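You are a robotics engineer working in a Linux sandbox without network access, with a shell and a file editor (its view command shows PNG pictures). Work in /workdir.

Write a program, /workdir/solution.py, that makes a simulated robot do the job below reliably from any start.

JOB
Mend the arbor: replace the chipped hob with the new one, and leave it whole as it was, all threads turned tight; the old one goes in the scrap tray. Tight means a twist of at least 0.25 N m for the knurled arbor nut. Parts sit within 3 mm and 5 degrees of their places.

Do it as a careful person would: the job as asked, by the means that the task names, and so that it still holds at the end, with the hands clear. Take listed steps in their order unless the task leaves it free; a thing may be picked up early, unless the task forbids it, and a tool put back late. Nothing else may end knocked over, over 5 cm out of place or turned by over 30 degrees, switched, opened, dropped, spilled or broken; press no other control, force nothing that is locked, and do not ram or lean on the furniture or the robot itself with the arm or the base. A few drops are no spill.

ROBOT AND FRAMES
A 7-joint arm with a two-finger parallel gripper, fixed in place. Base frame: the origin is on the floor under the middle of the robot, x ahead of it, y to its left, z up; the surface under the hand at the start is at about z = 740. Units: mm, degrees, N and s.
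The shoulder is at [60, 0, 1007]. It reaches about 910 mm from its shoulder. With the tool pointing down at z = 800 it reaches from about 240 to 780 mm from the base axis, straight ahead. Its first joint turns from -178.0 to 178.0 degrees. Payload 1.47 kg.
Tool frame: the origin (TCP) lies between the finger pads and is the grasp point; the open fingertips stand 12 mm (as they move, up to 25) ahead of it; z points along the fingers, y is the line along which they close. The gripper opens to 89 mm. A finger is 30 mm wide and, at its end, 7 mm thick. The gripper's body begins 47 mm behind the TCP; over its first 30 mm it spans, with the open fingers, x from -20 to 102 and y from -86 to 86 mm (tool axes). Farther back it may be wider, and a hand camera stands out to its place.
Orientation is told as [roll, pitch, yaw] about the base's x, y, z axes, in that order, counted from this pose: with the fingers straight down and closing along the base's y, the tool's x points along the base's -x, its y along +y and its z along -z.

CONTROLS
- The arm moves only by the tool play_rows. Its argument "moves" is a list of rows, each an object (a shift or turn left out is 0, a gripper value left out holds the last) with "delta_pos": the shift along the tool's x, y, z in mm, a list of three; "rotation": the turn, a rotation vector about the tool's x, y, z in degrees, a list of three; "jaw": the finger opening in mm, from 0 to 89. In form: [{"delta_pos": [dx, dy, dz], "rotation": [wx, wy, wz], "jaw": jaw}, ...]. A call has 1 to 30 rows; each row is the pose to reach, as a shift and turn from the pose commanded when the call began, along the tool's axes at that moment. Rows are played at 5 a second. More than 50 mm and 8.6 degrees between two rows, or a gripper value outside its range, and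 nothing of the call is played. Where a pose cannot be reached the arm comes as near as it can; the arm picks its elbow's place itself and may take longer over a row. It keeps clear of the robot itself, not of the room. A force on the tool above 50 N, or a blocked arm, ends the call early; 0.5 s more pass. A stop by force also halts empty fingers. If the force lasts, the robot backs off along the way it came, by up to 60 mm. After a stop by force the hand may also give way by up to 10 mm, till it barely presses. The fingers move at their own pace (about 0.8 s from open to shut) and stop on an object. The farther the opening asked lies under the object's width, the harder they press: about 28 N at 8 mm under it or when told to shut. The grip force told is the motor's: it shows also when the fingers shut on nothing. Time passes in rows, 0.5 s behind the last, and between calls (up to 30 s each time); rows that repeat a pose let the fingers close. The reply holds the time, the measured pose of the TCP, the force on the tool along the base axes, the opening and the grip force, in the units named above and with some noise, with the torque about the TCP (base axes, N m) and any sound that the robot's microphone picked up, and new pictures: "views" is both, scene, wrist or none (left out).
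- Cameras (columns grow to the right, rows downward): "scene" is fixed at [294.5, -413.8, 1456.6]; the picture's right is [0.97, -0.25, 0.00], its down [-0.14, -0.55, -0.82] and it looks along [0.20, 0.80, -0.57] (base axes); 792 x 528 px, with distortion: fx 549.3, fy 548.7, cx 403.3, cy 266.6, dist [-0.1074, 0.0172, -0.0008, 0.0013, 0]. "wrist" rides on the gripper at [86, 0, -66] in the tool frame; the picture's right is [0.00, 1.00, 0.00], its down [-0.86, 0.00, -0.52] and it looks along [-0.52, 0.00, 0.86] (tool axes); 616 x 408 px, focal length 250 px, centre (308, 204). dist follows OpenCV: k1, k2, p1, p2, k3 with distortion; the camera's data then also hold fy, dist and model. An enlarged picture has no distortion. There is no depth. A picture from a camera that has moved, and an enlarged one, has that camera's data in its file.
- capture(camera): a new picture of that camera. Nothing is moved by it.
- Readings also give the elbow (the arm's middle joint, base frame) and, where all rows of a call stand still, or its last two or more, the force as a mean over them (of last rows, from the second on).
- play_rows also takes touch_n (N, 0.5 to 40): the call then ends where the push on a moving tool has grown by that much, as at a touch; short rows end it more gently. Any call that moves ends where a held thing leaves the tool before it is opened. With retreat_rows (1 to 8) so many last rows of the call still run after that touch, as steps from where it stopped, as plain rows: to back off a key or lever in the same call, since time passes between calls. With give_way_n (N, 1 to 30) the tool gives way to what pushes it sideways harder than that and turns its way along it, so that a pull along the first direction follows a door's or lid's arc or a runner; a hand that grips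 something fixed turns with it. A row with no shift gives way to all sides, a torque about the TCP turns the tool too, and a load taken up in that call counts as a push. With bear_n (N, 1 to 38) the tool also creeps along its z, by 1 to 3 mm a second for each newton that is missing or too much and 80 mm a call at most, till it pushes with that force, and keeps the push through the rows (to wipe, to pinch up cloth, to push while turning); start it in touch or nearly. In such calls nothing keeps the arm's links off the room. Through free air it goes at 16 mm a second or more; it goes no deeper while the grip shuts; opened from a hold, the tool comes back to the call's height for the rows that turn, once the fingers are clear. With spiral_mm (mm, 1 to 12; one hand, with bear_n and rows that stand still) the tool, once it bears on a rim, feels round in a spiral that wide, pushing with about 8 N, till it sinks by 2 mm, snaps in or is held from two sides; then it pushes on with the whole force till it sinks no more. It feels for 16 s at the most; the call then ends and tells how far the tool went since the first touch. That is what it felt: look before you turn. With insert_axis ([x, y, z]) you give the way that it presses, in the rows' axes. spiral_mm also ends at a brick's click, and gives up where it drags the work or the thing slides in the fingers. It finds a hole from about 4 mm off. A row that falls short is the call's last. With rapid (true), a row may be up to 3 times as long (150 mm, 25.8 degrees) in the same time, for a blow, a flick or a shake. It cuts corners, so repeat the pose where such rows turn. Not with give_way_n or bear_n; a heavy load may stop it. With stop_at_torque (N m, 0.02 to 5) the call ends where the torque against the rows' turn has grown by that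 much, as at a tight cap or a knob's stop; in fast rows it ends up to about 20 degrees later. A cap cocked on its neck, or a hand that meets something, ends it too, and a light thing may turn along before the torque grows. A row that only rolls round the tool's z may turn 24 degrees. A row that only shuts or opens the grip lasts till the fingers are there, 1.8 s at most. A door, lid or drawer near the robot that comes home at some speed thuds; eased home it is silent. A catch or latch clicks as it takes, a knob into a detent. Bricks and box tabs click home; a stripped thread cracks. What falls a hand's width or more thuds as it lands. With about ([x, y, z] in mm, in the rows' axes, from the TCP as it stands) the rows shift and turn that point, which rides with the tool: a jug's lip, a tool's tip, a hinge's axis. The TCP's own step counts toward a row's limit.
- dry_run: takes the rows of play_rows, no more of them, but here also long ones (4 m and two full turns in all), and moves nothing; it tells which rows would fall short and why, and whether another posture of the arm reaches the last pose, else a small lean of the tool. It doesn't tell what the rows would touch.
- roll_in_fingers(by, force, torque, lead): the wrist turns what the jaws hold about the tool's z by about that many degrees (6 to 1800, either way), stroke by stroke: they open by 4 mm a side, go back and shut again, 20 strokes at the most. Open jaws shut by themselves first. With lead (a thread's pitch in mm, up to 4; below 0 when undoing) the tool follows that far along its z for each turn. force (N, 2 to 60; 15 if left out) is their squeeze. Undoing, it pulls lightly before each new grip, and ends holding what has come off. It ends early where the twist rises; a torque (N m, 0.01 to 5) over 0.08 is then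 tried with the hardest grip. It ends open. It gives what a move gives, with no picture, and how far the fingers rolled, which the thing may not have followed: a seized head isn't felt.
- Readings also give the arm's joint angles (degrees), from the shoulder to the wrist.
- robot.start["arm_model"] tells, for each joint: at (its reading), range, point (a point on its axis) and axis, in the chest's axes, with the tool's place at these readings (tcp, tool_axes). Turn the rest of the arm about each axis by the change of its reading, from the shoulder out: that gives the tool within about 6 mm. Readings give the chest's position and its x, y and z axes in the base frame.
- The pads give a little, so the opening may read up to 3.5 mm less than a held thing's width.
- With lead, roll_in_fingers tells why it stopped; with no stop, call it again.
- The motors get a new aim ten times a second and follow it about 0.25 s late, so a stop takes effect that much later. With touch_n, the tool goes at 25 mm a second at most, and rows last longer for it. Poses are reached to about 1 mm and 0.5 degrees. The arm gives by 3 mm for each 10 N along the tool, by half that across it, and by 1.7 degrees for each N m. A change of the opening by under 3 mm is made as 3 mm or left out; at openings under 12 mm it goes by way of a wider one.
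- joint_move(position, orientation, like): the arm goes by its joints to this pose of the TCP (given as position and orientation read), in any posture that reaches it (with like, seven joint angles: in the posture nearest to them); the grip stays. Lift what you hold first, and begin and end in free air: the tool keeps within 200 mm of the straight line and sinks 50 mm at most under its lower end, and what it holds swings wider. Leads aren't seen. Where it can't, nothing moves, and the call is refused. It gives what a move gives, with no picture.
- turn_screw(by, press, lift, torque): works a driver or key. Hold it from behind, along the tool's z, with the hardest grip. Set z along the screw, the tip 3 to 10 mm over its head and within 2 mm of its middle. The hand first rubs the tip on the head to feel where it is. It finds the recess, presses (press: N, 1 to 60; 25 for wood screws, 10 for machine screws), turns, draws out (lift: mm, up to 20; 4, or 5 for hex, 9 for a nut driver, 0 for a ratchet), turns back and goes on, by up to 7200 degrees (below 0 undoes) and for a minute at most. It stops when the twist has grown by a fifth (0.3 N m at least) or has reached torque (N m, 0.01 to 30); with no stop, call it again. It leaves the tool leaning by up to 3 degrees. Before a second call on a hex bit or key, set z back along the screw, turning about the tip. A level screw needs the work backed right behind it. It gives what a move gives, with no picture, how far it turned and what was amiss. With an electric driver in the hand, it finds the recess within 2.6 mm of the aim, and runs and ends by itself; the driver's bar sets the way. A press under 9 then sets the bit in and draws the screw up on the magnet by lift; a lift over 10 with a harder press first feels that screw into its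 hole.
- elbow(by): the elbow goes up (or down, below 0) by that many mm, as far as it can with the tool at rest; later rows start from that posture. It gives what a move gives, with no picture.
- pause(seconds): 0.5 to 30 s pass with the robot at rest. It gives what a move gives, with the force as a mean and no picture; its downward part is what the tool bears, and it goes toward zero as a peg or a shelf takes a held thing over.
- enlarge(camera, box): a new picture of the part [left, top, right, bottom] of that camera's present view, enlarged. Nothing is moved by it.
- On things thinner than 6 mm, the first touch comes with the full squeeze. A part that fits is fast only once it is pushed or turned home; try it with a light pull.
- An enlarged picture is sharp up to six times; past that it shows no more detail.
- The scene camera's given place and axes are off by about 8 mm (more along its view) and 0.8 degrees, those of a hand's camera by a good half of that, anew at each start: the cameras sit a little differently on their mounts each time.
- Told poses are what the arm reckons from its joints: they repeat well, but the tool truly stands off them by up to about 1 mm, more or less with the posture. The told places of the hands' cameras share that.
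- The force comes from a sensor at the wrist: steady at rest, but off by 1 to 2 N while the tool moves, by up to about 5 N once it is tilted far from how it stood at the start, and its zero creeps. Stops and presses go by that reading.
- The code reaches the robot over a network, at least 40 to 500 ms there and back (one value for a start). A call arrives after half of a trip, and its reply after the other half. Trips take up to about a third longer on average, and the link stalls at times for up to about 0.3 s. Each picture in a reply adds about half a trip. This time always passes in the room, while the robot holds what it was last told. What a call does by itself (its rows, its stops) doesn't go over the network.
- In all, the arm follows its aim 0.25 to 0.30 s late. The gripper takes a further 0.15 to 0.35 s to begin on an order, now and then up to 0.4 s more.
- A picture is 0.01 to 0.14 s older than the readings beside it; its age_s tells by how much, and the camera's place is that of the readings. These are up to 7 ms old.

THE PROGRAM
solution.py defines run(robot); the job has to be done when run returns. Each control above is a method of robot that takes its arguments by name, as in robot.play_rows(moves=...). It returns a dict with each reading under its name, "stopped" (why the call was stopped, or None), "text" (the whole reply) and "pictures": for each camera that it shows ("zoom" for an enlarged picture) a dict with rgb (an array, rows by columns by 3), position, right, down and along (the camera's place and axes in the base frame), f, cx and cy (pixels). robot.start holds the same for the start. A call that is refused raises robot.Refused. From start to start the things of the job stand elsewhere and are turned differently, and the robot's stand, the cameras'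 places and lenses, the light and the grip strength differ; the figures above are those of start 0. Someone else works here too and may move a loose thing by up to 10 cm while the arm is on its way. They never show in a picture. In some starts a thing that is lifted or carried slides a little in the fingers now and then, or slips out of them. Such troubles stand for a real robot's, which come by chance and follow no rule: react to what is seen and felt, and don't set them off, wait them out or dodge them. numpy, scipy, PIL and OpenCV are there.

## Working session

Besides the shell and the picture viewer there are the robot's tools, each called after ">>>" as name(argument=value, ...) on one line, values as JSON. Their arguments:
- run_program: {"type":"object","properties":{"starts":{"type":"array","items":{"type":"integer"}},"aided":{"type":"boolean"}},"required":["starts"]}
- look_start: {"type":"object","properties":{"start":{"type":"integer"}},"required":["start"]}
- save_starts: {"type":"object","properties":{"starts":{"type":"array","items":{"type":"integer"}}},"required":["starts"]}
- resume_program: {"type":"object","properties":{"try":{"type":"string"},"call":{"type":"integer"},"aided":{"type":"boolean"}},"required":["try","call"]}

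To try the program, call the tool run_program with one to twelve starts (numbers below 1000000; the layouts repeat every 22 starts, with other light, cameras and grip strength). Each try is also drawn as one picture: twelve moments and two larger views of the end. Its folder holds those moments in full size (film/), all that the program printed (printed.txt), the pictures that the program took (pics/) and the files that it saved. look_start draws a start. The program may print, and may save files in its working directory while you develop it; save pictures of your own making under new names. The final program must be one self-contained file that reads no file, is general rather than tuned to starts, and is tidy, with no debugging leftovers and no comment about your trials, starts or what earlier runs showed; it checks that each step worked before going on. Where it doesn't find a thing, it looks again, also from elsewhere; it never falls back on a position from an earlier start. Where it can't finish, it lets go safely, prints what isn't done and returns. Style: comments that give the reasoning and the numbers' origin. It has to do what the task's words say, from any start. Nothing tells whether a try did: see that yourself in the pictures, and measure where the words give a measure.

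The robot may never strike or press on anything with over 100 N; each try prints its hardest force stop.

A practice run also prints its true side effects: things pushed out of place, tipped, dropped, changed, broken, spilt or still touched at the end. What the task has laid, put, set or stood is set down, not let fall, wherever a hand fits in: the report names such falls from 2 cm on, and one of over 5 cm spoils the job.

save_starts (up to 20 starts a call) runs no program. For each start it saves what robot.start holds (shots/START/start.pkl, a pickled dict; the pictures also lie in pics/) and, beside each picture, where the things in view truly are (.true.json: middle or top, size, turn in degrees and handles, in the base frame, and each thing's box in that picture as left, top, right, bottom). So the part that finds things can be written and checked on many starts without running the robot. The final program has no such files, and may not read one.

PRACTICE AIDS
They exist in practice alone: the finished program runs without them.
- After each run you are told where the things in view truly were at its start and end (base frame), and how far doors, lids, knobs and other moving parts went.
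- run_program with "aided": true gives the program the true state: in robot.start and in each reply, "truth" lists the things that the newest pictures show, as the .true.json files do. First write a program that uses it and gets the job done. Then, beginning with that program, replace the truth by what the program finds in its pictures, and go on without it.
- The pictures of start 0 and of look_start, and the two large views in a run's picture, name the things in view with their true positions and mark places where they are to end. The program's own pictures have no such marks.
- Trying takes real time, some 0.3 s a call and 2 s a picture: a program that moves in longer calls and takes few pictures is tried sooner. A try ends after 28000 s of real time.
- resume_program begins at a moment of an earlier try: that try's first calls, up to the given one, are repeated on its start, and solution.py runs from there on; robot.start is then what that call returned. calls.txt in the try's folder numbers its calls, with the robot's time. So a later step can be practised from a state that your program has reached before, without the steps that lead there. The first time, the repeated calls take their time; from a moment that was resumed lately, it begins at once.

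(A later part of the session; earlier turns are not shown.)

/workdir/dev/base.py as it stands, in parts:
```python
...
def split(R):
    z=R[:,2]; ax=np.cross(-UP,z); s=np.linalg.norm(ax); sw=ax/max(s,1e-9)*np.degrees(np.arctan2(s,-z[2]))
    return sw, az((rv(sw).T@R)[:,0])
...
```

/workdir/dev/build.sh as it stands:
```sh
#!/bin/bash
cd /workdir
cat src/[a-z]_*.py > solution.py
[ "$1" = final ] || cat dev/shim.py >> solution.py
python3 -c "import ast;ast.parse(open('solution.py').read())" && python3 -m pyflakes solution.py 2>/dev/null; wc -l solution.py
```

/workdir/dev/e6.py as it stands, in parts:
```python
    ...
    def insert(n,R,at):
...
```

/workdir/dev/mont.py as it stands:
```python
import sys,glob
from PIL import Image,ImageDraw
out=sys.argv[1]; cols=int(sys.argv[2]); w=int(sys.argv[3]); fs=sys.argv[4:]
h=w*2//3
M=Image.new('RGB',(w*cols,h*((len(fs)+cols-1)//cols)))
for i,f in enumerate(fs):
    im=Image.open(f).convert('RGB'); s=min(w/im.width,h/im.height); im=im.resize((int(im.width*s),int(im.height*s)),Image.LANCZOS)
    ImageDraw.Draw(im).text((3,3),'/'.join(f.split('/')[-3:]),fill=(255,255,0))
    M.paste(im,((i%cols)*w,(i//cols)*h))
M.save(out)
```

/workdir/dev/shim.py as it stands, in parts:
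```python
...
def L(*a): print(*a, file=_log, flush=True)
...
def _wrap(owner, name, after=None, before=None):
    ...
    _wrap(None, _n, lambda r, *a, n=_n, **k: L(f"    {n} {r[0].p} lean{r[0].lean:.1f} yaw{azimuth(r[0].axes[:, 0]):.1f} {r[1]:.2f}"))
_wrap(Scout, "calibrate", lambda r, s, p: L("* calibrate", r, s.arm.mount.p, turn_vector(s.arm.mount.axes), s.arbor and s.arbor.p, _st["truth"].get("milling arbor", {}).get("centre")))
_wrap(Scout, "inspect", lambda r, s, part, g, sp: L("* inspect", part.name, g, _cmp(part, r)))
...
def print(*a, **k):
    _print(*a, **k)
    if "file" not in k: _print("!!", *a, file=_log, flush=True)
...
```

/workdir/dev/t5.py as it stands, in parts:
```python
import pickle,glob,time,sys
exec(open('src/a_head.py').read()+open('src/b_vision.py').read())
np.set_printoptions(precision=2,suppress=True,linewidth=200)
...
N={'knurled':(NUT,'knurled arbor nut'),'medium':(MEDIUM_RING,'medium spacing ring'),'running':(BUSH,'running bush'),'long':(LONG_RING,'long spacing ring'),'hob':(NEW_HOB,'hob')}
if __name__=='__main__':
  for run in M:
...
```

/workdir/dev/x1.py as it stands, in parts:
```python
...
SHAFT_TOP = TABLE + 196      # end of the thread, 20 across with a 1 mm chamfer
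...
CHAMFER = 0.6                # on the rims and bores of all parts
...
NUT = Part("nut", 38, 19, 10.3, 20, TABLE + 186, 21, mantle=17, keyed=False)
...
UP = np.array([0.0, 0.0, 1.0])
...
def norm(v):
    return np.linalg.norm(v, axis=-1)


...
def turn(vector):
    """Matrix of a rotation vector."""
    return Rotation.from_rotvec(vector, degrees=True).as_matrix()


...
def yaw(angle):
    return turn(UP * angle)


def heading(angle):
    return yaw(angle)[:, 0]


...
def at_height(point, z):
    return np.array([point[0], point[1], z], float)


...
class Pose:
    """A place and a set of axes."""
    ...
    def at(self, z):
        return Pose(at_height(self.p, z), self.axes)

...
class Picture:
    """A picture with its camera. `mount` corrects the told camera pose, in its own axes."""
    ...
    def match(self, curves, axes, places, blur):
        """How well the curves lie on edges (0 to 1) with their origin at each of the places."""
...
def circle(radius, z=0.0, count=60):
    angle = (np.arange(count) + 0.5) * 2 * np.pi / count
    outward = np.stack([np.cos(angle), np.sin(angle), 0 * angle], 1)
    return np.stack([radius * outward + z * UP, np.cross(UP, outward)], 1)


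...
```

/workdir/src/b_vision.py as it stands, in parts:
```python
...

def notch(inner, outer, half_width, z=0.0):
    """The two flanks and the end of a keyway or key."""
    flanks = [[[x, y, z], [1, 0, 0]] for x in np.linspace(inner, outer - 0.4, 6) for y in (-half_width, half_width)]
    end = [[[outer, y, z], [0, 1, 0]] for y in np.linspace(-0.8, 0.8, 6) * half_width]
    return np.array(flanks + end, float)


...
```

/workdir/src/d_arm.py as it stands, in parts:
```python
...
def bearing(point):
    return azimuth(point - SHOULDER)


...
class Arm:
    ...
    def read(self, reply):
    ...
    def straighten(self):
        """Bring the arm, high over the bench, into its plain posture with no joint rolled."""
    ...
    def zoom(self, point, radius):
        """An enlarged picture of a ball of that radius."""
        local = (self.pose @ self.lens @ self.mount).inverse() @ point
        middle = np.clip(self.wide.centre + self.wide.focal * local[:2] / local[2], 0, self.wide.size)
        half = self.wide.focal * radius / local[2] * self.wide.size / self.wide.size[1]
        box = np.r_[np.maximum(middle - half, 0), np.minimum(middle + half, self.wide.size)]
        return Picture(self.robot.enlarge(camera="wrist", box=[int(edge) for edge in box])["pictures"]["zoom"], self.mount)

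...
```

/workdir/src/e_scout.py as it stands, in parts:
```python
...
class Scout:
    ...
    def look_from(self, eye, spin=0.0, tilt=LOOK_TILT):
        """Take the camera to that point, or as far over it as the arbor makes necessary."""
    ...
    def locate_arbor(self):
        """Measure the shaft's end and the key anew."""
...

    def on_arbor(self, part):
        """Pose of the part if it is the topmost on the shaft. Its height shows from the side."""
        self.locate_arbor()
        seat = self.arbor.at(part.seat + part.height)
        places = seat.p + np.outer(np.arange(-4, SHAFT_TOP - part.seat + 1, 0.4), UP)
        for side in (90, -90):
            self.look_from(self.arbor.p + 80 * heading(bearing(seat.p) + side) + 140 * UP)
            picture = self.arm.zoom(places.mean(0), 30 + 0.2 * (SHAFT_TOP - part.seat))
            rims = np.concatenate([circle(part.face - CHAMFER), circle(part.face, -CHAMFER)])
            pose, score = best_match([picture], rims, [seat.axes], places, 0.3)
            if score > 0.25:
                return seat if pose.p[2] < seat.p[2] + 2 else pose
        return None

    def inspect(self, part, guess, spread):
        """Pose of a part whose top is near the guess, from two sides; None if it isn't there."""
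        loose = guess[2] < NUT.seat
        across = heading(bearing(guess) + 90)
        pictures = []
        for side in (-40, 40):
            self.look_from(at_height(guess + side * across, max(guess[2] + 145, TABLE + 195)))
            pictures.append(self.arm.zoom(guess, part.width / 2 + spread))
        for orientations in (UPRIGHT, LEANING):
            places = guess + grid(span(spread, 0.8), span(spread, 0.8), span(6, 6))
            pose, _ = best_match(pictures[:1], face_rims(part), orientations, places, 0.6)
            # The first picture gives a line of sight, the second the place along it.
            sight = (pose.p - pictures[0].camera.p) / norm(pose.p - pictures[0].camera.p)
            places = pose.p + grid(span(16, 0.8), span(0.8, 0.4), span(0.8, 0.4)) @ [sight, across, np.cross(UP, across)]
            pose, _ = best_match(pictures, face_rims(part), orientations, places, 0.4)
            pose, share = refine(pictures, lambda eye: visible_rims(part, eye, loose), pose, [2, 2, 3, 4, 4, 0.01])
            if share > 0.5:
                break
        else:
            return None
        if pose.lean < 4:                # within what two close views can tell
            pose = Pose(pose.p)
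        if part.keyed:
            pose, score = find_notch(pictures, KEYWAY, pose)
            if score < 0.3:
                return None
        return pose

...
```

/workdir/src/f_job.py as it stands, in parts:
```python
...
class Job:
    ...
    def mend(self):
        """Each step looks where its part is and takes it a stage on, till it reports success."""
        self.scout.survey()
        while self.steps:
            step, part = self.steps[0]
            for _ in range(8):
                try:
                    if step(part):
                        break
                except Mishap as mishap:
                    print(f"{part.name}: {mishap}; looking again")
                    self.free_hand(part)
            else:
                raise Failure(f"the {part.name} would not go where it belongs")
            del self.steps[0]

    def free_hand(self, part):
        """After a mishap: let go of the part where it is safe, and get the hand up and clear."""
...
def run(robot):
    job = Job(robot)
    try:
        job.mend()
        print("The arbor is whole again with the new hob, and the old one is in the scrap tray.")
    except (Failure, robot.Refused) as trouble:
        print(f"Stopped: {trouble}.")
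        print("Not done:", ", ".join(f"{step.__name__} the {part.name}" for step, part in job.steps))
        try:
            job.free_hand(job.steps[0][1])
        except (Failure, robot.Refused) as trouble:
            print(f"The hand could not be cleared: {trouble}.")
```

```bash
cd /workdir; for s in 0 15 17; do echo "### $s"; grep -n "== remove chipped" -A 32 runs/012_start$s/log.txt | cut -c1-200 | head -40; done; echo "### 6"; grep -n "on_arbor" -B3 runs/012_start6/log.txt | cut -c1-200
```

```text
### 0
219:== remove chipped hob call 145
220-  .146 fly<travel<look_from  p[456.6  84.  992.8] F[-0.1  0.  -0.1] T[0.0, -0.03, 0.02] 56.0 j[22, -13, -9, 126, -2, 66, 18] t238 
221-  .147 fly<travel<look_from  p[535.5 292.8 989.1] F[-0.4 -0.1  0.1] T[0.01, -0.05, 0.0] 56.0 j[32, 2, 0, 116, 0, 40, 0] t240 
222-  .148 enlarge pic24
223-    best_match [615.4 318.2 936. ] lean0.0 yaw171.1 0.38
224-    refine [615.  318.3 936. ] lean0.0 yaw171.1 0.74
225-    refine [615.  318.3 936. ] lean0.0 yaw171.1 0.67
226-    find_notch [615.  318.3 936. ] lean0.0 yaw171.1 0.57
227-* arbor [615.  318.3 936. ] 171.1 [([616.0, 318.0, 838.0], 171.0)]
228-  .149 fly<travel<look_from  p[528.7 353.3 984.6] F[-0.3  0.  -0.2] T[0.0, -0.07, -0.01] 56.0 j[34, 8, 2, 110, 0, 41, 0] t242 
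229-  .150 enlarge pic25
230-    best_match [615.  318.3 861.6] lean0.0 yaw171.1 0.17
231-  .151 fly<travel<look_from  p[601.  225.8 984.8] F[-0.4  0.1  0.1] T[-0.03, -0.06, -0.01] 56.0 j[26, 8, -3, 111, 1, 40, 0] t244 
232-  .152 enlarge pic26
233-    best_match [615.  318.3 855.2] lean0.0 yaw171.1 0.22
234-* on_arbor chipped hob truth ([616.0, 318.0, 838.0], 171.0, 0)
235-  .153 fly<travel<look_from  p[582.6 257.6 973.2] F[-0.1  0.  -0.1] T[-0.01, -0.03, -0.01] 56.0 j[28, 8, -2, 112, 0, 39, 0] t245 
236-  .154 enlarge pic27
237-  .155 fly<travel<look_from  p[546.2 320.8 973.6] F[-0.3  0.1  0. ] T[0.0, -0.05, -0.01] 56.0 j[31, 8, 1, 112, 0, 39, 0] t247 
238-  .156 enlarge pic28
239-    best_match [612.6 330.3 774. ] lean0.0 yaw0.0 0.15
240-    best_match [612.  333.7 758.3] lean0.0 yaw0.0 0.10
241-    refine [612.3 333.7 758. ] lean0.1 yaw-0.0 0.17
242-    best_match [611.  324.7 780. ] lean34.0 yaw1.8 0.24
243-    best_match [610.2 326.4 766.6] lean34.0 yaw1.8 0.10
244-    refine [610.  326.4 765.9] lean32.8 yaw1.6 0.16
245-* inspect chipped hob [615.  318.3 780. ] truth ([616.0, 318.0, 838.0], 171.0, 0)
246-  .157 fly<travel<look_from  p[ 512.2  259.2 1098.8] F[-0.4  0.  -0.4] T[0.01, -0.07, -0.01] 56.0 j[29, -7, 0, 109, 0, 57, 0] t250 
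247-  .158 capture pic29
248-  .159 fly<travel<look_from  p[651.7 -88.3 991.7] F[-0.2  0.1 -0.1] T[-0.04, -0.04, 0.0] 56.0 j[12, 10, -22, 107, 6, 43, -4] t254 
249-  .160 fly<travel<look_from  p[652.  -87.5 843.3] F[-0.4  0.1 -0.1] T[-0.03, -0.07, 0.0] 56.0 j[8, 23, -16, 116, 16, 21, -11] t256 
250-  .161 enlarge pic30
251-  .162 elbowfly<travel<look_from  p[652.2 -87.4 843.8] F[-0.5  0.1  0. ] T[-0.03, -0.08, 0.0] 56.0 j[8, 23, -16, 116, 16, 22, -11] t257 
### 15
220:== remove chipped hob call 145
221-  .146 elbowfly<travel<look_from  p[ 151.9 -520.5  819.3] F[ 0.5 -0.1  0. ] T[0.02, 0.07, 0.0] 55.9 j[-62, 23, -18, 113, 9, 44, -5] t236 
222-  .147 fly<travel<look_from  p[ 152.4 -520.1  992.2] F[ 0.2 -0.1  0. ] T[0.02, 0.03, 0.0] 55.9 j[-60, 10, -21, 100, 4, 69, -1] t238 
223-  .148 fly<travel<look_from  p[ 358.  -305.2  990. ] F[ 0.7  0.8 -0.9] T[-0.15, 0.06, -0.03] 55.9 j[-42, -22, -2, 142, -1, 40, 1] t241 
224-  .149 enlarge pic25
225-    best_match [ 400.7 -376.5  936. ] lean0.0 yaw92.5 0.40
226-    refine [ 400.5 -376.4  936. ] lean0.0 yaw92.5 0.93
227-    refine [ 400.5 -376.4  936. ] lean0.0 yaw92.5 0.78
228-    find_notch [ 400.5 -376.4  936. ] lean0.0 yaw92.5 0.63
229-* arbor [ 400.5 -376.4  936. ] 92.5 [([401.0, -378.0, 838.0], 92.0)]
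230-  .150 fly<travel<look_from  p[ 414.9 -286.1  984.4] F[ 0.5  0.8 -1. ] T[-0.15, 0.03, -0.03] 55.9 j[-38, -16, 0, 137, 0, 38, 0] t242 
231-  .151 enlarge pic26
232-    best_match [ 400.5 -376.4  854. ] lean0.0 yaw92.5 0.19
233-  .152 fly<travel<look_from  p[ 309.4 -381.7  984.9] F[ 1.   0.6 -0.8] T[-0.13, 0.12, -0.04] 55.9 j[-47, -16, -8, 137, -3, 38, 2] t244 
234-  .153 enlarge pic27
235-    best_match [ 400.5 -376.4  857.2] lean0.0 yaw92.5 0.21
236-* on_arbor chipped hob truth ([401.0, -378.0, 838.0], 92.0, 0)
237-  .154 fly<travel<look_from  p[ 335.2 -357.6  983.6] F[ 0.8  0.8 -0.7] T[-0.16, 0.09, -0.03] 55.9 j[-45, -17, -6, 138, -3, 38, 2] t245 
238-  .155 enlarge pic28
239-  .156 fly<travel<look_from  p[ 388.  -309.4  983.8] F[ 0.3  0.8 -1.1] T[-0.15, 0.0, -0.01] 55.9 j[-40, -17, -2, 139, -1, 38, 1] t247 
240-  .157 enlarge pic29
241-    best_match [ 411.7 -370.8  774. ] lean0.0 yaw0.0 0.15
242-    best_match [ 410.4 -370.8  777.2] lean0.0 yaw0.0 0.09
243-    refine [ 410.2 -370.9  775.6] lean1.9 yaw0.0 0.40
244-    best_match [ 407.7 -373.2  786. ] lean34.0 yaw-4.6 0.21
245-    best_match [ 406.2 -374.2  799.4] lean34.0 yaw-4.6 0.11
246-    refine [ 406.1 -373.9  798.4] lean33.2 yaw-4.3 0.39
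247-* inspect chipped hob [ 400.5 -376.4  780. ] truth ([401.0, -378.0, 838.0], 92.0, 0)
248-  .158 fly<travel<look_from  p[ 329.7 -298.2 1099.1] F[ 0.6  0.9 -0.9] T[-0.17, 0.06, -0.04] 55.9 j[-43, -30, -3, 130, -2, 60, 1] t250 
249-  .159 capture pic30
250-  .160 fly<travel<look_from  p[ 240.3 -450.   991.5] F[ 0.7  0.5 -0.4] T[-0.1, 0.1, -0.04] 55.9 j[-52, -11, -14, 131, -4, 39, 2] t252 
251-  .161 fly<travel<look_from  p[ 239.8 -449.2  843.4] F[ 0.7  0.3 -0.6] T[-0.09, 0.1, -0.03] 55.9 j[-51, 5, -16, 142, 5, 13, -3] t254 
252-  .162 enlarge pic31
### 17
221:== remove chipped hob call 147
222-  .148 fly<travel<look_from  p[400.  219.5 991.9] F[ 0.  -0.1 -0.3] T[0.02, 0.0, -0.01] 56.1 j[24, -13, 7, 126, 1, 66, -1] t259 
223-  .149 fly<travel<look_from  p[494.3 375.3 989.9] F[0.4 0.1 0.1] T[-0.02, 0.07, 0.02] 56.1 j[28, 5, 13, 113, -2, 41, 1] t261 
224-  .150 enlarge pic24
225-    best_match [567.2 423.2 936. ] lean0.0 yaw-160.4 0.41
226-    refine [567.1 423.2 936. ] lean0.0 yaw-160.4 0.86
227-    refine [567.1 423.2 936. ] lean0.0 yaw-160.5 0.94
228-    find_notch [567.1 423.2 936. ] lean0.0 yaw-160.5 0.43
229-* arbor [567.1 423.2 936. ] -160.5 [([567.0, 423.0, 838.0], -161.0)]
230-  .151 fly<travel<look_from  p[476.4 442.2 985.2] F[0.2 0.1 0. ] T[-0.03, 0.04, 0.01] 56.1 j[32, 12, 15, 105, -5, 42, 3] t263 
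231-  .152 enlarge pic25
232-    best_match [567.1 423.2 856. ] lean0.0 yaw-160.5 0.21
233-  .153 fly<travel<look_from  p[569.8 329.1 984.8] F[0.3 0.  0.1] T[-0.02, 0.05, 0.01] 56.1 j[23, 12, 9, 105, -3, 42, 1] t265 
234-  .154 enlarge pic26
235-    best_match [567.1 423.2 858.4] lean0.0 yaw-160.5 0.25
236-* on_arbor chipped hob truth ([567.0, 423.0, 838.0], -161.0, 0)
237-  .155 fly<travel<look_from  p[546.  357.8 973.6] F[0.1 0.1 0.2] T[-0.03, 0.04, 0.01] 56.1 j[25, 12, 11, 107, -3, 40, 2] t267 
238-  .156 enlarge pic27
239-  .157 fly<travel<look_from  p[499.6 413.7 973.9] F[0.  0.  0.1] T[-0.02, 0.03, 0.01] 56.1 j[29, 12, 14, 107, -4, 40, 3] t269 
240-  .158 enlarge pic28
241-    best_match [555.1 435.2 780. ] lean0.0 yaw0.0 0.14
242-    best_match [554.9 435.3 779.2] lean0.0 yaw0.0 0.09
243-    refine [554.7 435.3 778.9] lean1.4 yaw0.0 0.19
244-    best_match [555.1 434.4 786. ] lean34.0 yaw-3.1 0.20
245-    best_match [554.  434.7 779.7] lean24.0 yaw0.0 0.13
246-    refine [554.  434.9 777.6] lean24.6 yaw-0.7 0.22
247-* inspect chipped hob [567.1 423.2 780. ] truth ([567.0, 423.0, 838.0], -161.0, 0)
248-  .159 fly<travel<look_from  p[ 475.9  347.  1099.1] F[0.1 0.2 0.1] T[-0.03, 0.04, 0.0] 56.1 j[26, -3, 13, 105, 1, 57, 0] t272 
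249-  .160 capture pic29
250-  .161 fly<travel<look_from  p[506.6 183.8 992.3] F[0.1 0.2 0.1] T[-0.03, 0.03, -0.01] 56.1 j[17, -11, 4, 132, 1, 39, -1] t275 
251-  .162 fly<travel<look_from  p[506.2 184.  844. ] F[0.1 0.1 0.4] T[-0.02, 0.04, 0.01] 56.1 j[17, 4, 5, 142, 0, 13, 0] t277 
252-  .163 enlarge pic30
253-  .164 fly<travel<look_from  p[473.9 248.1 844.1] F[ 0.2 -0.1  0.2] T[0.0, 0.04, 0.0] 56.1 j[21, 4, 8, 142, -3, 13, 2] t279 
### 6
95-  .67 fly<travel<look_from  p[441.4 423.3 985.1] F[ 0.1  0.  -0.8] T[0.02, -0.01, 0.03] 58.5 j[23, 5, 24, 114, -3, 40, 2] t134 
96-  .68 enlarge pic13
97-    best_match [532.8 406.2 925.2] lean0.0 yaw-110.9 0.50
98:* on_arbor medium ring p[532.8 406.2 926. ] lean 0.0 err[-0.2  0.2  0. ] yaw0.1 tilt 0
--
140-  .95 fly<travel<look_from  p[441.4 424.3 985.1] F[ 0.2  0.2 -0.8] T[0.0, 0.02, 0.03] 55.9 j[23, 5, 25, 114, -4, 40, 2] t175 
141-  .96 enlarge pic17
142-    best_match [532.8 406.2 909.2] lean0.0 yaw-112.5 0.44
143:* on_arbor bush p[532.8 406.2 910. ] lean 0.0 err[-0.2  0.2  0. ] yaw-1.5 tilt 0
--
194-  .129 fly<travel<look_from  p[537.  313.2 984.1] F[ 0.1  0.4 -0.8] T[-0.04, -0.02, 0.02] 67.7 j[14, 5, 19, 114, -2, 40, 1] t225 
195-  .130 enlarge pic22
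196-    best_match [532.8 406.3 879.2] lean0.0 yaw-111.8 0.27
197:* on_arbor long ring p[532.8 406.3 880. ] lean 0.0 err[-0.2  0.3  0. ] yaw-0.8 tilt 0
--
245-  .162 fly<travel<look_from  p[536.3 312.8 985. ] F[ 0.1  0.3 -0.7] T[-0.04, -0.02, 0.03] 55.9 j[14, 5, 19, 114, -2, 40, 1] t276 
246-  .163 enlarge pic27
247-    best_match [532.8 406.3 860.4] lean0.0 yaw-111.8 0.26
248:* on_arbor chipped hob p[532.8 406.3 860.4] lean 0.0 err[-0.2  0.3  2.4] yaw-0.8 tilt 0
--
403-  .256 fly<travel<look_from  p[536.2 313.4 984.9] F[ 0.1  0.9 -0.4] T[-0.12, 0.0, 0.0] 72.9 j[47, 5, -14, 114, 2, 40, -1] t426 
404-  .257 enlarge pic45
405-    best_match [532.7 406.1 859.6] lean0.0 yaw-111.7 0.14
406:* on_arbor new hob truth ([533.0, 406.0, 838.0], -112.0, 0)
```

```bash
cd /workdir; ls runs/012_start0/pics | tail -40 | tr '\n' ' '; python3 dev/mont.py /tmp/m.png 3 600 runs/012_start0/pics/149_zoom.png runs/012_start0/pics/151_zoom.png runs/012_start0/pics/153_zoom.png runs/012_start6/pics/131_zoom.png runs/012_start6/pics/164_zoom.png runs/012_start6/pics/258_zoom.png
```

```text
189_wrist.json 189_wrist.png 193_zoom.json 193_zoom.png 196_zoom.json 196_zoom.png 203_zoom.json 203_zoom.png 205_zoom.json 205_zoom.png 207_wrist.json 207_wrist.png 209_zoom.json 209_zoom.png 212_zoom.json 212_zoom.png 217_zoom.json 217_zoom.png 221_zoom.json 221_zoom.png 224_wrist.json 224_wrist.png 226_zoom.json 226_zoom.png 229_zoom.json 229_zoom.png 234_wrist.json 234_wrist.png 237_zoom.json 237_zoom.png 240_zoom.json 240_zoom.png 245_wrist.json 245_wrist.png 250_zoom.json 250_zoom.png 253_zoom.json 253_zoom.png 258_wrist.json 258_wrist.png Traceback (most recent call last):
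  File "/workdir/dev/mont.py", line 7, in <module>
    im=Image.open(f).convert('RGB'); s=min(w/im.width,h/im.height); im=im.resize((int(im.width*s),int(im.height*s)),Image.LANCZOS)
       ~~~~~~~~~~^^^
    fp = builtins.open(filename, "rb")
FileNotFoundError: [Errno 2] No such file or directory: 'runs/012_start0/pics/149_zoom.png'
```

```bash
cd /workdir; for s in 0 6 15 17; do ls runs/012_start$s/pics | grep png | tr '\n' ' '; echo; done; sed -n 140,155p runs/012_start0/calls.txt
```

```text
000_scene.png 000_wrist.png 004_wrist.png 006_zoom.png 009_zoom.png 013_zoom.png 017_zoom.png 019_zoom.png 022_wrist.png 024_zoom.png 026_zoom.png 062_zoom.png 068_wrist.png 080_zoom.png 082_zoom.png 097_zoom.png 103_wrist.png 116_zoom.png 118_zoom.png 131_zoom.png 135_wrist.png 148_zoom.png 150_zoom.png 164_zoom.png 167_wrist.png 179_zoom.png 181_zoom.png 183_zoom.png 185_zoom.png 187_zoom.png 189_wrist.png 193_zoom.png 196_zoom.png 203_zoom.png 205_zoom.png 207_wrist.png 209_zoom.png 212_zoom.png 217_zoom.png 221_zoom.png 224_wrist.png 226_zoom.png 229_zoom.png 234_wrist.png 237_zoom.png 240_zoom.png 245_wrist.png 250_zoom.png 253_zoom.png 258_wrist.png 
000_scene.png 000_wrist.png 004_wrist.png 006_zoom.png 009_zoom.png 014_zoom.png 016_zoom.png 019_zoom.png 021_wrist.png 024_zoom.png 026_zoom.png 063_zoom.png 070_wrist.png 085_zoom.png 088_zoom.png 102_zoom.png 107_wrist.png 118_zoom.png 120_zoom.png 137_zoom.png 143_wrist.png 154_zoom.png 156_zoom.png 159_zoom.png 174_zoom.png 180_wrist.png 191_zoom.png 193_zoom.png 195_zoom.png 214_zoom.png 216_wrist.png 226_wrist.png 228_wrist.png 231_wrist.png 233_wrist.png 237_zoom.png 239_zoom.png 250_zoom.png 253_wrist.png 264_zoom.png 266_zoom.png 278_zoom.png 280_zoom.png 282_zoom.png 293_zoom.png 295_zoom.png 297_zoom.png 299_zoom.png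 301_zoom.png 304_wrist.png 308_zoom.png 310_zoom.png 312_wrist.png 315_wrist.png 318_zoom.png 323_zoom.png 328_zoom.png 330_zoom.png 335_wrist.png 338_zoom.png 342_zoom.png 347_zoom.png 349_zoom.png 354_wrist.png 359_zoom.png 361_zoom.png 365_wrist.png 370_zoom.png 372_zoom.png 
000_scene.png 000_wrist.png 004_wrist.png 006_zoom.png 009_zoom.png 013_zoom.png 015_zoom.png 018_zoom.png 020_wrist.png 022_zoom.png 025_zoom.png 061_zoom.png 066_wrist.png 080_zoom.png 084_zoom.png 100_zoom.png 104_wrist.png 114_zoom.png 116_zoom.png 129_zoom.png 133_wrist.png 144_zoom.png 146_zoom.png 148_zoom.png 163_zoom.png 166_wrist.png 180_zoom.png 182_zoom.png 184_zoom.png 186_zoom.png 188_zoom.png 190_wrist.png 194_zoom.png 198_zoom.png 200_wrist.png 204_zoom.png 208_zoom.png 210_wrist.png 213_zoom.png 218_zoom.png 222_zoom.png 226_zoom.png 230_wrist.png 233_wrist.png 237_zoom.png 241_zoom.png 245_wrist.png 
000_scene.png 000_wrist.png 004_wrist.png 006_zoom.png 009_zoom.png 013_zoom.png 015_zoom.png 018_zoom.png 020_wrist.png 023_zoom.png 025_zoom.png 063_zoom.png 071_wrist.png 084_zoom.png 086_zoom.png 101_zoom.png 106_wrist.png 119_zoom.png 121_zoom.png 134_zoom.png 138_wrist.png 150_zoom.png 152_zoom.png 166_zoom.png 171_wrist.png 182_zoom.png 184_zoom.png 186_zoom.png 188_zoom.png 190_zoom.png 192_wrist.png 196_zoom.png 198_zoom.png 200_wrist.png 205_zoom.png 207_zoom.png 210_wrist.png 213_wrist.png 216_zoom.png 218_zoom.png 222_wrist.png 225_zoom.png 227_zoom.png 231_wrist.png 235_zoom.png 237_zoom.png 
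140 227.8 s play_rows
141 229.6 s play_rows
142 232.5 s play_rows
143 233.6 s play_rows
144 235.0 s play_rows
145 236.4 s play_rows
146 238.3 s play_rows
147 240.5 s play_rows
148 240.7 s enlarge
149 242.1 s play_rows
150 242.2 s enlarge
151 244.0 s play_rows
152 244.1 s enlarge
153 245.4 s play_rows
154 245.6 s enlarge
155 247.1 s play_rows
```

```bash
cd /workdir; cat > dev/rp.py <<'EOF'
"""helpers: pictures of a run by their number in log.txt"""
import glob, json, re, sys, numpy as np
from PIL import Image
def files(run):
    return [f for f in sorted(glob.glob(f'/workdir/runs/{run}/pics/*.png')) if not f.split('/')[-1].startswith('000')]
def path(run, n): return files(run)[n-1]
def data(run, n):
    f = path(run, n); d = json.load(open(f[:-4] + '.json'))
    d['rgb'] = np.array(Image.open(f).convert('RGB')); return d
def mount(S, run):
    l = [l for l in open(f'/workdir/runs/{run}/log.txt') if l.startswith('* calibrate True')][0]
    v = re.findall(r'\[([^\]]*)\]', l)
    a = [np.array([float(x) for x in s.replace(',', ' ').split()]) for s in v[:2]]
    return S.Pose(a[0], S.turn(a[1]))
def pic(S, run, n): return S.Picture(data(run, n), mount(S, run))
def load():
    import types
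    S = types.ModuleType('S'); sys.modules['S'] = S
    src = ''.join(open(f).read() for f in sorted(glob.glob('/workdir/src/[a-z]_*.py')))
    exec(compile(src, 'S', 'exec'), S.__dict__); return S
if __name__ == '__main__':
    print(' '.join(path(a.split(':')[0], int(a.split(':')[1])) for a in sys.argv[1:]))
EOF
python3 dev/mont.py /tmp/m.png 3 600 $(python3 dev/rp.py 012_start0:24 012_start0:25 012_start0:26 012_start6:22 012_start6:27 012_start6:45)
```

```text
(no output)
```

View /tmp/m.png

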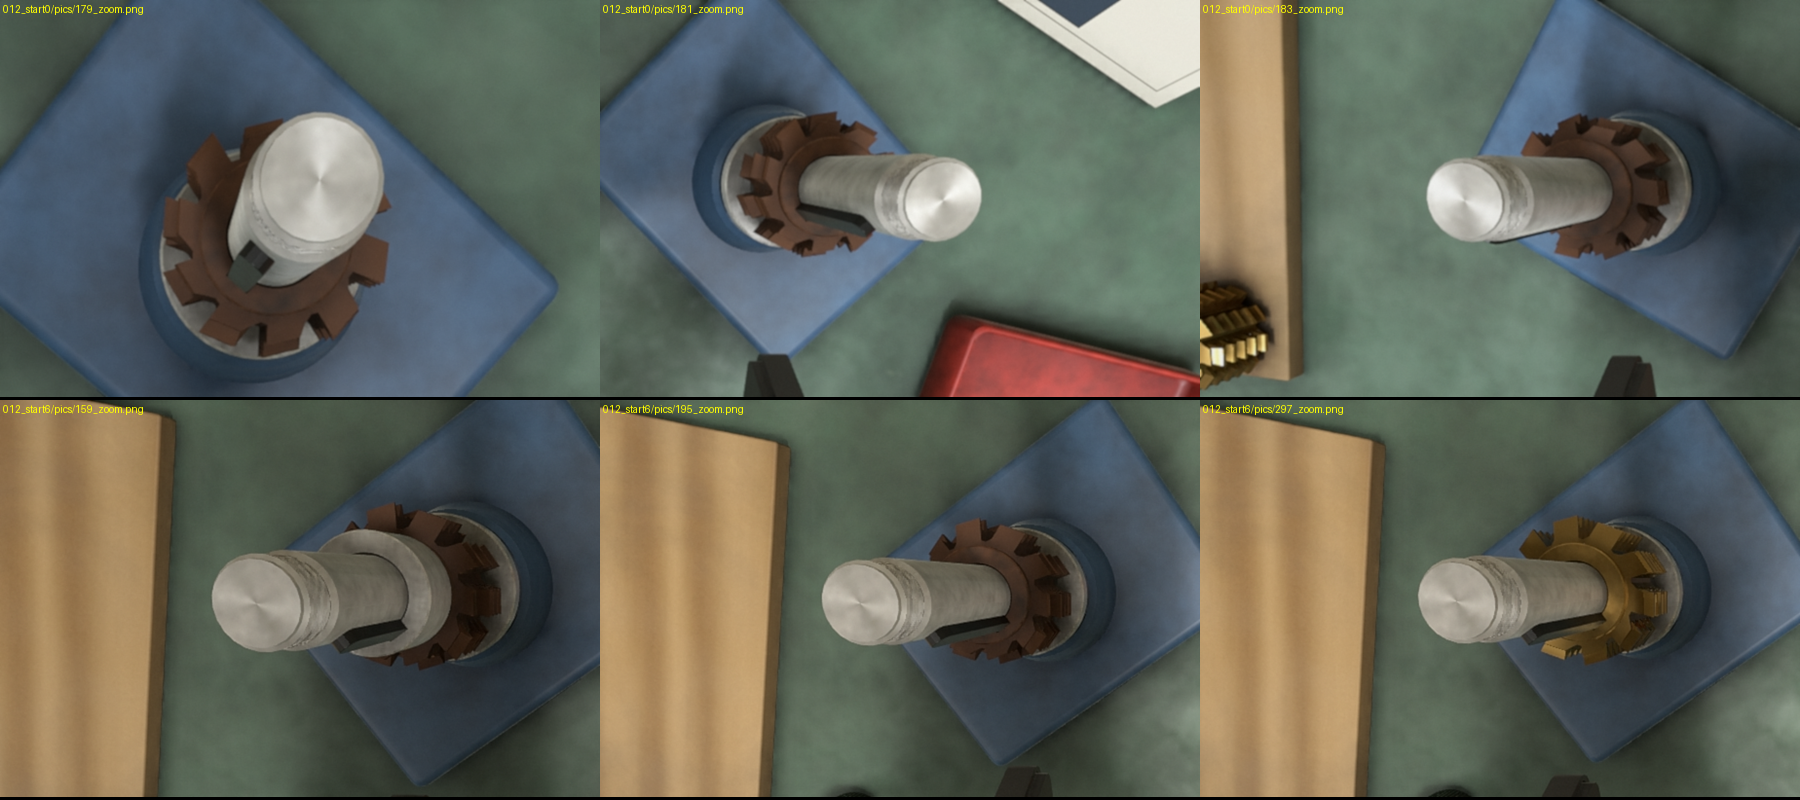

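```bash
cd /workdir; cat > dev/t_arb.py <<'EOF'
import sys, re, glob; sys.path.insert(0,'/workdir/dev')
import rp, numpy as np
import matplotlib; matplotlib.use('Agg'); import matplotlib.pyplot as plt
S = rp.load()
P = {p.name:p for p in (S.MEDIUM_RING,S.BUSH,S.LONG_RING,S.OLD_HOB,S.NEW_HOB)}
cases=[]
for run in sorted(glob.glob('/workdir/runs/012*')):
    run=run.split('/')[-1]; arbor=None; pics=[]
    for l in open(f'/workdir/runs/{run}/log.txt'):
        if l.startswith('* arbor'):
            v=l.split(']')[0].split('[')[1].split(); arbor=S.Pose([float(x) for x in v], S.yaw(float(l.split(']')[1].split()[0]))); pics=[]
        m=re.search(r'enlarge pic(\d+)',l)
        if m: pics.append(int(m.group(1)))
        if l.startswith('* on_arbor'):
            name=[n for n in P if n in l][0]
            for n in pics: cases.append((run,n,P[name],arbor))
print(len(cases))
fig,ax=plt.subplots((len(cases)+4)//5,5,figsize=(20,12)); ax=ax.ravel()
for a,(run,n,part,arbor) in zip(ax,cases):
    pic=rp.pic(S,run,n); zs=np.arange(815,945,0.4); places=np.array([S.at_height(arbor.p,z) for z in zs])
    eye=(pic.camera.p-arbor.p)*S.FLAT; eye/=S.norm(eye); key=arbor.axes[:,0]
    def arc(r,z,lim):
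        c=S.circle(r,z,120); u=c[:,0]*S.FLAT/r
        return c[(u@eye>lim)&(u@key<0.9)]
    for lab,c in (('bore',arc(11.2,-0.3,0.2)),('outer',arc(part.face-0.3,-0.3,-0.6))):
        a.plot(zs,pic.match(c,np.eye(3),places,0.3),label=lab)
    a.axvline(part.seat+part.height,color='k',lw=.5); a.set_title(f'{run} {n} {part.name}',fontsize=9); a.set_ylim(-0.2,1)
plt.tight_layout(); plt.savefig('/tmp/p.png',dpi=90)
EOF
python3 dev/t_arb.py
```

```text
Traceback (most recent call last):
  File "/workdir/dev/t_arb.py", line 3, in <module>
    import matplotlib; matplotlib.use('Agg'); import matplotlib.pyplot as plt
    ^^^^^^^^^^^^^^^^^
ModuleNotFoundError: No module named 'matplotlib'
```

```bash
cd /workdir; python3 - <<'EOF'
s=open('dev/t_arb.py').read()
s=s.replace("import matplotlib; matplotlib.use('Agg'); import matplotlib.pyplot as plt\n","from scipy.signal import find_peaks\n")
s=s[:s.index("fig,ax=")]+'''
for run,n,part,arbor in cases:
    pic=rp.pic(S,run,n); zs=np.arange(815,945,0.4); places=np.array([S.at_height(arbor.p,z) for z in zs])
    eye=(pic.camera.p-arbor.p)*S.FLAT; eye/=S.norm(eye); key=arbor.axes[:,0]
    def arc(r,z,lim):
        c=S.circle(r,z,120); u=c[:,0]*S.FLAT/r
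        return c[(u@eye>lim)&(u@key<0.9)]
    out=f'{run[4:]:8s}{n:3d} {part.name:12s}{part.seat+part.height:.0f}'
    for lab,c in (('bore',arc(11.2,-0.3,0.2)),('outer',arc(part.face-0.3,-0.3,-0.6))):
        sc=pic.match(c,np.eye(3),places,0.3); pk,_=find_peaks(sc); pk=pk[np.argsort(-sc[pk])][:4]
        out+=f' | {lab} '+' '.join(f'{zs[i]:.1f}:{sc[i]:.2f}' for i in pk)
    print(out)
'''
open('dev/t_arb.py','w').write(s)
EOF
python3 dev/t_arb.py
```

```text
24
start0   13 medium ring 926 | bore 927.4:0.54 936.2:0.54 923.0:0.51 905.4:0.41 | outer 924.6:0.47 907.8:0.32 887.0:0.25 904.6:0.22
start0   17 bush        910 | bore 923.8:0.68 909.8:0.65 908.2:0.57 937.0:0.46 | outer 909.0:0.60 878.2:0.36 891.8:0.22 895.4:0.20
start0   21 long ring   880 | bore 877.8:0.57 881.4:0.51 937.4:0.50 924.2:0.44 | outer 878.2:0.45 857.0:0.30 853.0:0.27 882.6:0.21
start0   25 chipped hob 858 | bore 857.8:0.62 924.2:0.49 937.4:0.45 828.2:0.40 | outer 858.6:0.28 853.4:0.27 844.6:0.14 880.6:0.13
start0   26 chipped hob 858 | bore 855.4:0.79 922.6:0.47 940.2:0.34 825.4:0.32 | outer 855.0:0.46 849.4:0.27 877.8:0.18 883.0:0.14
start15  13 medium ring 926 | bore 925.0:0.55 937.4:0.48 928.6:0.44 910.6:0.42 | outer 925.4:0.52 927.0:0.49 910.2:0.42 901.4:0.30
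start15  17 bush        910 | bore 910.2:0.70 924.6:0.65 937.4:0.49 941.4:0.45 | outer 911.0:0.51 909.4:0.48 877.8:0.33 880.6:0.32
start15  21 long ring   880 | bore 878.6:0.62 881.0:0.45 835.8:0.43 937.4:0.39 | outer 858.2:0.42 878.6:0.42 881.8:0.38 872.6:0.15
start15  22 long ring   880 | bore 924.6:0.63 878.2:0.55 882.2:0.44 834.2:0.33 | outer 857.8:0.64 879.4:0.57 873.0:0.17 897.8:0.15
start15  26 chipped hob 858 | bore 858.2:0.47 924.6:0.45 937.4:0.41 941.4:0.38 | outer 853.0:0.31 856.6:0.29 859.8:0.22 877.8:0.20
start15  27 chipped hob 858 | bore 858.6:0.75 924.2:0.52 865.0:0.39 937.4:0.32 | outer 857.4:0.38 851.8:0.26 847.0:0.18 879.8:0.11
start17  13 medium ring 926 | bore 925.0:0.56 928.6:0.48 937.4:0.47 833.0:0.40 | outer 926.2:0.67 909.8:0.35 892.2:0.24 889.0:0.22
start17  17 bush        910 | bore 909.8:0.62 924.6:0.60 937.4:0.46 831.0:0.37 | outer 910.2:0.77 879.0:0.39 892.2:0.17 888.2:0.13
start17  21 long ring   880 | bore 878.6:0.61 882.2:0.57 937.8:0.46 924.6:0.45 | outer 857.8:0.59 879.8:0.50 853.0:0.36 847.0:0.21
start17  25 chipped hob 858 | bore 859.4:0.68 937.8:0.44 828.2:0.35 941.8:0.35 | outer 858.2:0.41 853.4:0.35 880.6:0.17 830.6:0.13
start17  26 chipped hob 858 | bore 857.8:0.67 924.2:0.63 863.4:0.37 833.0:0.34 | outer 857.4:0.50 851.8:0.26 878.6:0.15 883.8:0.12
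start6   13 medium ring 926 | bore 923.8:0.57 936.6:0.42 927.8:0.38 908.6:0.35 | outer 925.4:0.62 908.6:0.52 889.8:0.23 905.4:0.23
start6   17 bush        910 | bore 923.8:0.49 910.2:0.42 937.0:0.40 907.8:0.38 | outer 909.0:0.73 876.6:0.38 879.0:0.37 891.8:0.30
start6   21 long ring   880 | bore 877.8:0.54 937.0:0.35 941.0:0.33 833.8:0.33 | outer 877.4:0.55 856.2:0.51 851.0:0.25 845.8:0.18
start6   22 long ring   880 | bore 924.6:0.67 879.0:0.64 883.0:0.54 834.6:0.45 | outer 858.6:0.49 879.8:0.43 898.6:0.23 867.4:0.16
start6   26 chipped hob 858 | bore 857.4:0.58 937.0:0.42 923.8:0.37 941.0:0.33 | outer 855.4:0.50 851.0:0.35 844.2:0.15 873.8:0.14
start6   27 chipped hob 858 | bore 859.4:0.77 924.6:0.58 937.8:0.47 941.8:0.42 | outer 859.0:0.43 853.4:0.27 881.4:0.13 885.0:0.12
start6   44 new hob     858 | bore 856.2:0.51 936.6:0.41 923.4:0.40 829.4:0.38 | outer 852.2:0.45 856.6:0.44 844.6:0.10 877.0:0.08
start6   45 new hob     858 | bore 857.0:0.56 941.8:0.43 863.4:0.41 828.6:0.38 | outer 853.8:0.22 859.0:0.22 883.0:0.17 883.8:0.17
```

```bash
cd /workdir; python3 - <<'EOF'
s=open('src/e_scout.py').read()
a=s.index("    def on_arbor(self, part):"); b=s.index("    def inspect(self")
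s=s[:a]+'''    def on_arbor(self, part):
        """Pose of the part if it is the topmost on the shaft. Its height shows from the side."""
        self.locate_arbor()
        seat = self.arbor.at(part.seat + part.height)
        places = seat.p + np.outer(np.arange(-5, SHAFT_TOP - part.seat + 1, 0.4), UP)
        bore, rim = 0, 0
        for side in (90, -90):           # opposite sides, so that an error in x or y cancels
            towards = heading(bearing(seat.p) + side)
            self.look_from(self.arbor.p + 115 * towards + 125 * UP)
            picture = self.arm.zoom(places.mean(0), 28 + 0.25 * (SHAFT_TOP - part.seat))
            # The shaft hides the far side of the bore, and a bit of the rim.
            bore += picture.match(arc(part.bore, towards, 78), np.eye(3), places, 0.5) / 2
            rim += picture.match(arc(part.face - CHAMFER / 2, towards, 125), np.eye(3), places, 0.5) / 2
        scores = np.sqrt(np.maximum(bore, 0) * np.maximum(rim, 0))
        if scores.max() < 0.25:
            return None
        top = places[scores.argmax()]
        return seat if top[2] < seat.p[2] + 3 else seat.at(top[2])

'''+s[b:]
open('src/e_scout.py','w').write(s)
s=open('src/b_vision.py').read()
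s=s.replace('''def notch(''','''def arc(radius, towards, half_angle):
    """The part of a chamfered rim that lies within that angle of a direction."""
    curves = circle(radius, -CHAMFER / 2, 120)
    return curves[curves[:, 0] @ towards > radius * np.cos(np.radians(half_angle))]


def notch(''',1)
open('src/b_vision.py','w').write(s)

s=open('dev/t_arb.py').read()
s=s.replace("for n in pics: cases.append((run,n,P[name],arbor))","cases.append((run,pics,P[name],arbor))")
s=s[:s.index("for run,n,part,arbor in cases")]+'''
for run,ns,part,arbor in cases:
  for blur in (0.3,0.5):
    zs=np.arange(815,945,0.4); places=np.array([S.at_height(arbor.p,z) for z in zs])
    bore=rim=0
    for n in ns:
        pic=rp.pic(S,run,n)
        eye=(pic.camera.p-arbor.p)*S.FLAT; eye/=S.norm(eye)
        bore+=pic.match(S.arc(part.bore,eye,78),np.eye(3),places,blur)/len(ns)
        rim+=pic.match(S.arc(part.face-0.3,eye,125),np.eye(3),places,blur)/len(ns)
    sc=np.sqrt(np.maximum(bore,0)*np.maximum(rim,0)); pk,_=find_peaks(sc); pk=pk[np.argsort(-sc[pk])][:5]
    print(f'{run[4:]:8s}{len(ns)} {part.name:12s}{part.seat+part.height:.0f} b{blur}', ' '.join(f'{zs[i]:.1f}:{sc[i]:.2f}' for i in pk))
'''
open('dev/t_arb.py','w').write(s)
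EOF
python3 dev/t_arb.py
```

```text
17
start0  3 medium ring 926 b0.3 923.0:0.22 908.2:0.20 925.8:0.18 924.6:0.17 936.2:0.11
start0  3 medium ring 926 b0.5 923.4:0.21 908.2:0.19 925.8:0.18 944.2:0.12 936.2:0.11
start0  3 bush        910 b0.3 909.8:0.21 943.8:0.15 879.4:0.13 942.2:0.12 941.0:0.12
start0  3 bush        910 b0.5 909.8:0.23 943.8:0.16 879.4:0.12 939.0:0.10 936.6:0.09
start0  3 long ring   880 b0.3 877.8:0.23 881.0:0.20 855.8:0.15 862.6:0.13 939.8:0.11
start0  3 long ring   880 b0.5 877.4:0.24 881.8:0.22 855.8:0.15 889.0:0.12 943.8:0.12
start0  18 chipped hob 858 b0.3 854.6:0.07 844.2:0.04 829.4:0.03 879.4:0.02 887.0:0.02
start0  18 chipped hob 858 b0.5 855.0:0.07 833.0:0.03 831.4:0.03 878.2:0.02 889.8:0.02
start15 3 medium ring 926 b0.3 925.0:0.23 910.2:0.21 926.6:0.17 937.4:0.11 941.4:0.10
start15 3 medium ring 926 b0.5 925.0:0.21 910.2:0.21 937.4:0.12 941.4:0.12 943.4:0.11
start15 3 bush        910 b0.3 910.6:0.17 877.0:0.12 880.6:0.11 943.8:0.10 893.0:0.09
start15 3 bush        910 b0.5 910.6:0.20 876.6:0.13 943.0:0.11 881.0:0.09 897.0:0.09
start15 4 long ring   880 b0.3 878.2:0.27 857.8:0.27 881.4:0.22 834.6:0.11 888.6:0.10
start15 4 long ring   880 b0.5 857.8:0.30 877.8:0.28 881.8:0.23 834.6:0.12 888.2:0.10
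start15 14 chipped hob 858 b0.3 858.2:0.12 851.4:0.06 869.8:0.04 830.2:0.04 834.2:0.04
start15 14 chipped hob 858 b0.5 859.0:0.11 851.0:0.04 846.2:0.04 829.4:0.04 834.2:0.04
start17 3 medium ring 926 b0.3 925.0:0.23 925.8:0.22 909.4:0.17 943.0:0.12 921.4:0.11
start17 3 medium ring 926 b0.5 925.4:0.25 909.4:0.19 943.0:0.14 919.4:0.12 891.8:0.10
start17 3 bush        910 b0.3 910.2:0.26 943.4:0.14 879.0:0.13 941.4:0.11 871.8:0.08
start17 3 bush        910 b0.5 910.2:0.29 943.4:0.17 878.2:0.12 871.8:0.09 937.4:0.08
start17 3 long ring   880 b0.3 858.2:0.24 881.8:0.21 879.0:0.21 870.2:0.13 869.0:0.13
start17 3 long ring   880 b0.5 858.2:0.24 878.6:0.22 882.2:0.21 866.2:0.13 903.4:0.13
start17 14 chipped hob 858 b0.3 857.8:0.15 833.0:0.03 878.6:0.03 879.4:0.03 884.2:0.03
start17 14 chipped hob 858 b0.5 858.6:0.14 833.8:0.03 880.2:0.03 897.8:0.02 908.6:0.02
start6  3 medium ring 926 b0.3 923.8:0.29 908.6:0.26 926.2:0.21 936.6:0.11 940.6:0.11
start6  3 medium ring 926 b0.5 923.8:0.27 908.6:0.25 926.2:0.20 936.6:0.12 941.0:0.11
start6  3 bush        910 b0.3 909.8:0.21 908.2:0.19 875.0:0.13 872.2:0.12 879.8:0.10
start6  3 bush        910 b0.5 909.8:0.21 875.0:0.13 943.0:0.11 886.6:0.10 880.2:0.09
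start6  4 long ring   880 b0.3 857.4:0.27 878.2:0.23 882.6:0.17 833.8:0.10 843.0:0.10
start6  4 long ring   880 b0.5 857.4:0.29 877.8:0.26 883.4:0.18 833.8:0.10 941.4:0.09
start6  10 chipped hob 858 b0.3 858.6:0.11 868.6:0.07 873.0:0.06 876.6:0.06 885.4:0.05
start6  10 chipped hob 858 b0.5 858.6:0.12 851.4:0.07 877.4:0.06 882.6:0.06 881.4:0.06
start6  18 new hob     858 b0.3 856.6:0.16 829.8:0.05 837.0:0.05 833.8:0.05 876.6:0.05
start6  18 new hob     858 b0.5 857.4:0.13 859.4:0.13 837.0:0.06 829.4:0.06 876.6:0.05
```

```bash
cd /workdir; sed -i 's/cases.append((run,pics,/cases.append((run,list(pics),/' dev/t_arb.py; python3 dev/t_arb.py
```

```text
17
start0  1 medium ring 926 b0.3 923.0:0.42 926.6:0.32 924.6:0.30 905.4:0.28 887.0:0.23
start0  1 medium ring 926 b0.5 923.0:0.39 926.6:0.34 905.4:0.30 886.6:0.25 935.8:0.17
start0  1 bush        910 b0.3 909.4:0.48 941.0:0.17 867.0:0.13 936.6:0.13 900.2:0.12
start0  1 bush        910 b0.5 909.8:0.51 941.0:0.17 936.6:0.15 867.0:0.13 939.0:0.12
start0  1 long ring   880 b0.3 877.8:0.41 881.0:0.34 855.8:0.26 873.0:0.21 831.0:0.15
start0  1 long ring   880 b0.5 877.4:0.38 881.8:0.35 855.8:0.29 870.6:0.21 831.0:0.15
start0  2 chipped hob 858 b0.3 855.0:0.42 829.4:0.11 939.8:0.08 883.0:0.08 878.6:0.07
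start0  2 chipped hob 858 b0.5 855.4:0.37 831.4:0.08 883.4:0.08 939.8:0.07 878.6:0.07
start15 1 medium ring 926 b0.3 925.0:0.49 910.2:0.39 928.2:0.29 893.4:0.22 937.4:0.20
start15 1 medium ring 926 b0.5 925.0:0.48 910.2:0.42 928.2:0.32 893.4:0.24 937.4:0.20
start15 1 bush        910 b0.3 910.2:0.45 900.6:0.21 876.6:0.20 905.0:0.17 916.2:0.12
start15 1 bush        910 b0.5 910.6:0.52 876.6:0.24 900.6:0.22 898.2:0.22 928.2:0.13
start15 2 long ring   880 b0.3 878.2:0.46 881.4:0.37 857.8:0.33 834.6:0.14 873.0:0.11
start15 2 long ring   880 b0.5 877.8:0.46 857.8:0.39 882.2:0.36 835.0:0.15 848.6:0.13
start15 2 chipped hob 858 b0.3 857.8:0.41 863.8:0.17 852.6:0.16 830.2:0.13 845.4:0.12
start15 2 chipped hob 858 b0.5 858.2:0.39 850.6:0.12 845.8:0.12 879.0:0.12 870.6:0.11
start17 1 medium ring 926 b0.3 924.6:0.53 909.8:0.35 928.2:0.33 891.8:0.21 887.8:0.20
start17 1 medium ring 926 b0.5 925.0:0.53 909.4:0.38 928.2:0.36 891.8:0.23 887.8:0.20
start17 1 bush        910 b0.3 909.8:0.60 937.4:0.17 871.4:0.15 900.2:0.13 924.2:0.12
start17 1 bush        910 b0.5 910.2:0.63 937.4:0.18 871.4:0.15 941.8:0.14 923.8:0.14
start17 1 long ring   880 b0.3 881.8:0.46 878.6:0.44 858.2:0.42 872.2:0.14 833.0:0.14
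start17 1 long ring   880 b0.5 858.2:0.45 882.6:0.41 878.6:0.41 873.0:0.15 866.2:0.14
start17 2 chipped hob 858 b0.3 857.8:0.51 853.0:0.22 870.6:0.14 879.8:0.12 884.6:0.11
start17 2 chipped hob 858 b0.5 858.6:0.50 880.2:0.12 884.2:0.11 833.0:0.10 939.4:0.08
start6  1 medium ring 926 b0.3 923.8:0.49 908.6:0.39 927.4:0.32 891.4:0.22 888.6:0.21
start6  1 medium ring 926 b0.5 923.8:0.50 908.6:0.41 927.0:0.35 891.4:0.21 888.6:0.21
start6  1 bush        910 b0.3 909.8:0.52 907.8:0.44 875.0:0.22 867.0:0.11 939.0:0.09
start6  1 bush        910 b0.5 910.2:0.52 874.6:0.24 939.0:0.09 832.2:0.09 856.6:0.08
start6  2 long ring   880 b0.3 878.2:0.39 857.8:0.35 882.6:0.28 843.0:0.10 888.6:0.09
start6  2 long ring   880 b0.5 877.8:0.43 857.4:0.38 883.4:0.28 893.0:0.09 844.6:0.09
start6  2 chipped hob 858 b0.3 858.6:0.36 868.6:0.13 873.0:0.09 876.6:0.09 885.4:0.07
start6  2 chipped hob 858 b0.5 858.2:0.39 851.4:0.19 877.4:0.08 885.0:0.07 883.8:0.07
start6  2 new hob     858 b0.3 856.2:0.38 940.2:0.09 884.6:0.08 877.0:0.08 829.0:0.07
start6  2 new hob     858 b0.5 856.6:0.34 940.2:0.09 883.8:0.08 829.0:0.08 835.0:0.07
```

```bash
cd /workdir; python3 - <<'EOF'
s=open('src/e_scout.py').read()
s=s.replace("if scores.max() < 0.25:","if scores.max() < 0.22:")
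s=s.replace("        top = places[scores.argmax()]\n","        top = places[scores.argmax()]\n")
open('src/e_scout.py','w').write(s)
s=open('src/f_job.py').read()
s=s.replace("            del self.steps[0]\n","            del self.steps[0]\n        self.arm.straighten()\n")
s=s.replace("""        print("Not done:", ", ".join(f"{step.__name__} the {part.name}" for step, part in job.steps))
        try:
            job.free_hand(job.steps[0][1])""","""        print("Not done:", ", ".join(f"{step.__name__} the {part.name}" for step, part in job.steps) or "clear the hand")
        try:
            job.free_hand(job.steps[0][1] if job.steps else NUT)""")
open('src/f_job.py','w').write(s)
s=open('dev/shim.py').read()
s=s.replace('''_wrap(Scout, "calibrate"''','''_sq = np.sqrt
class _NP:
    def __getattr__(s, n): return getattr(_np, n)
    def sqrt(s, x):
        r = _sq(x)
        if np.ndim(r) == 1 and len(r) > 30:
            from scipy.signal import find_peaks
            pk, _ = find_peaks(np.r_[0, r, 0]); pk = pk[np.argsort(-r[pk - 1])][:4] - 1
            L("    scan", " ".join(f"{0.4 * i - 5:.1f}:{r[i]:.2f}" for i in pk))
        return r
_np = np; np = _NP()
_wrap(Scout, "calibrate"''',1)
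open('dev/shim.py','w').write(s)
EOF
dev/build.sh; nproc
```

```text
1377 solution.py
2
```

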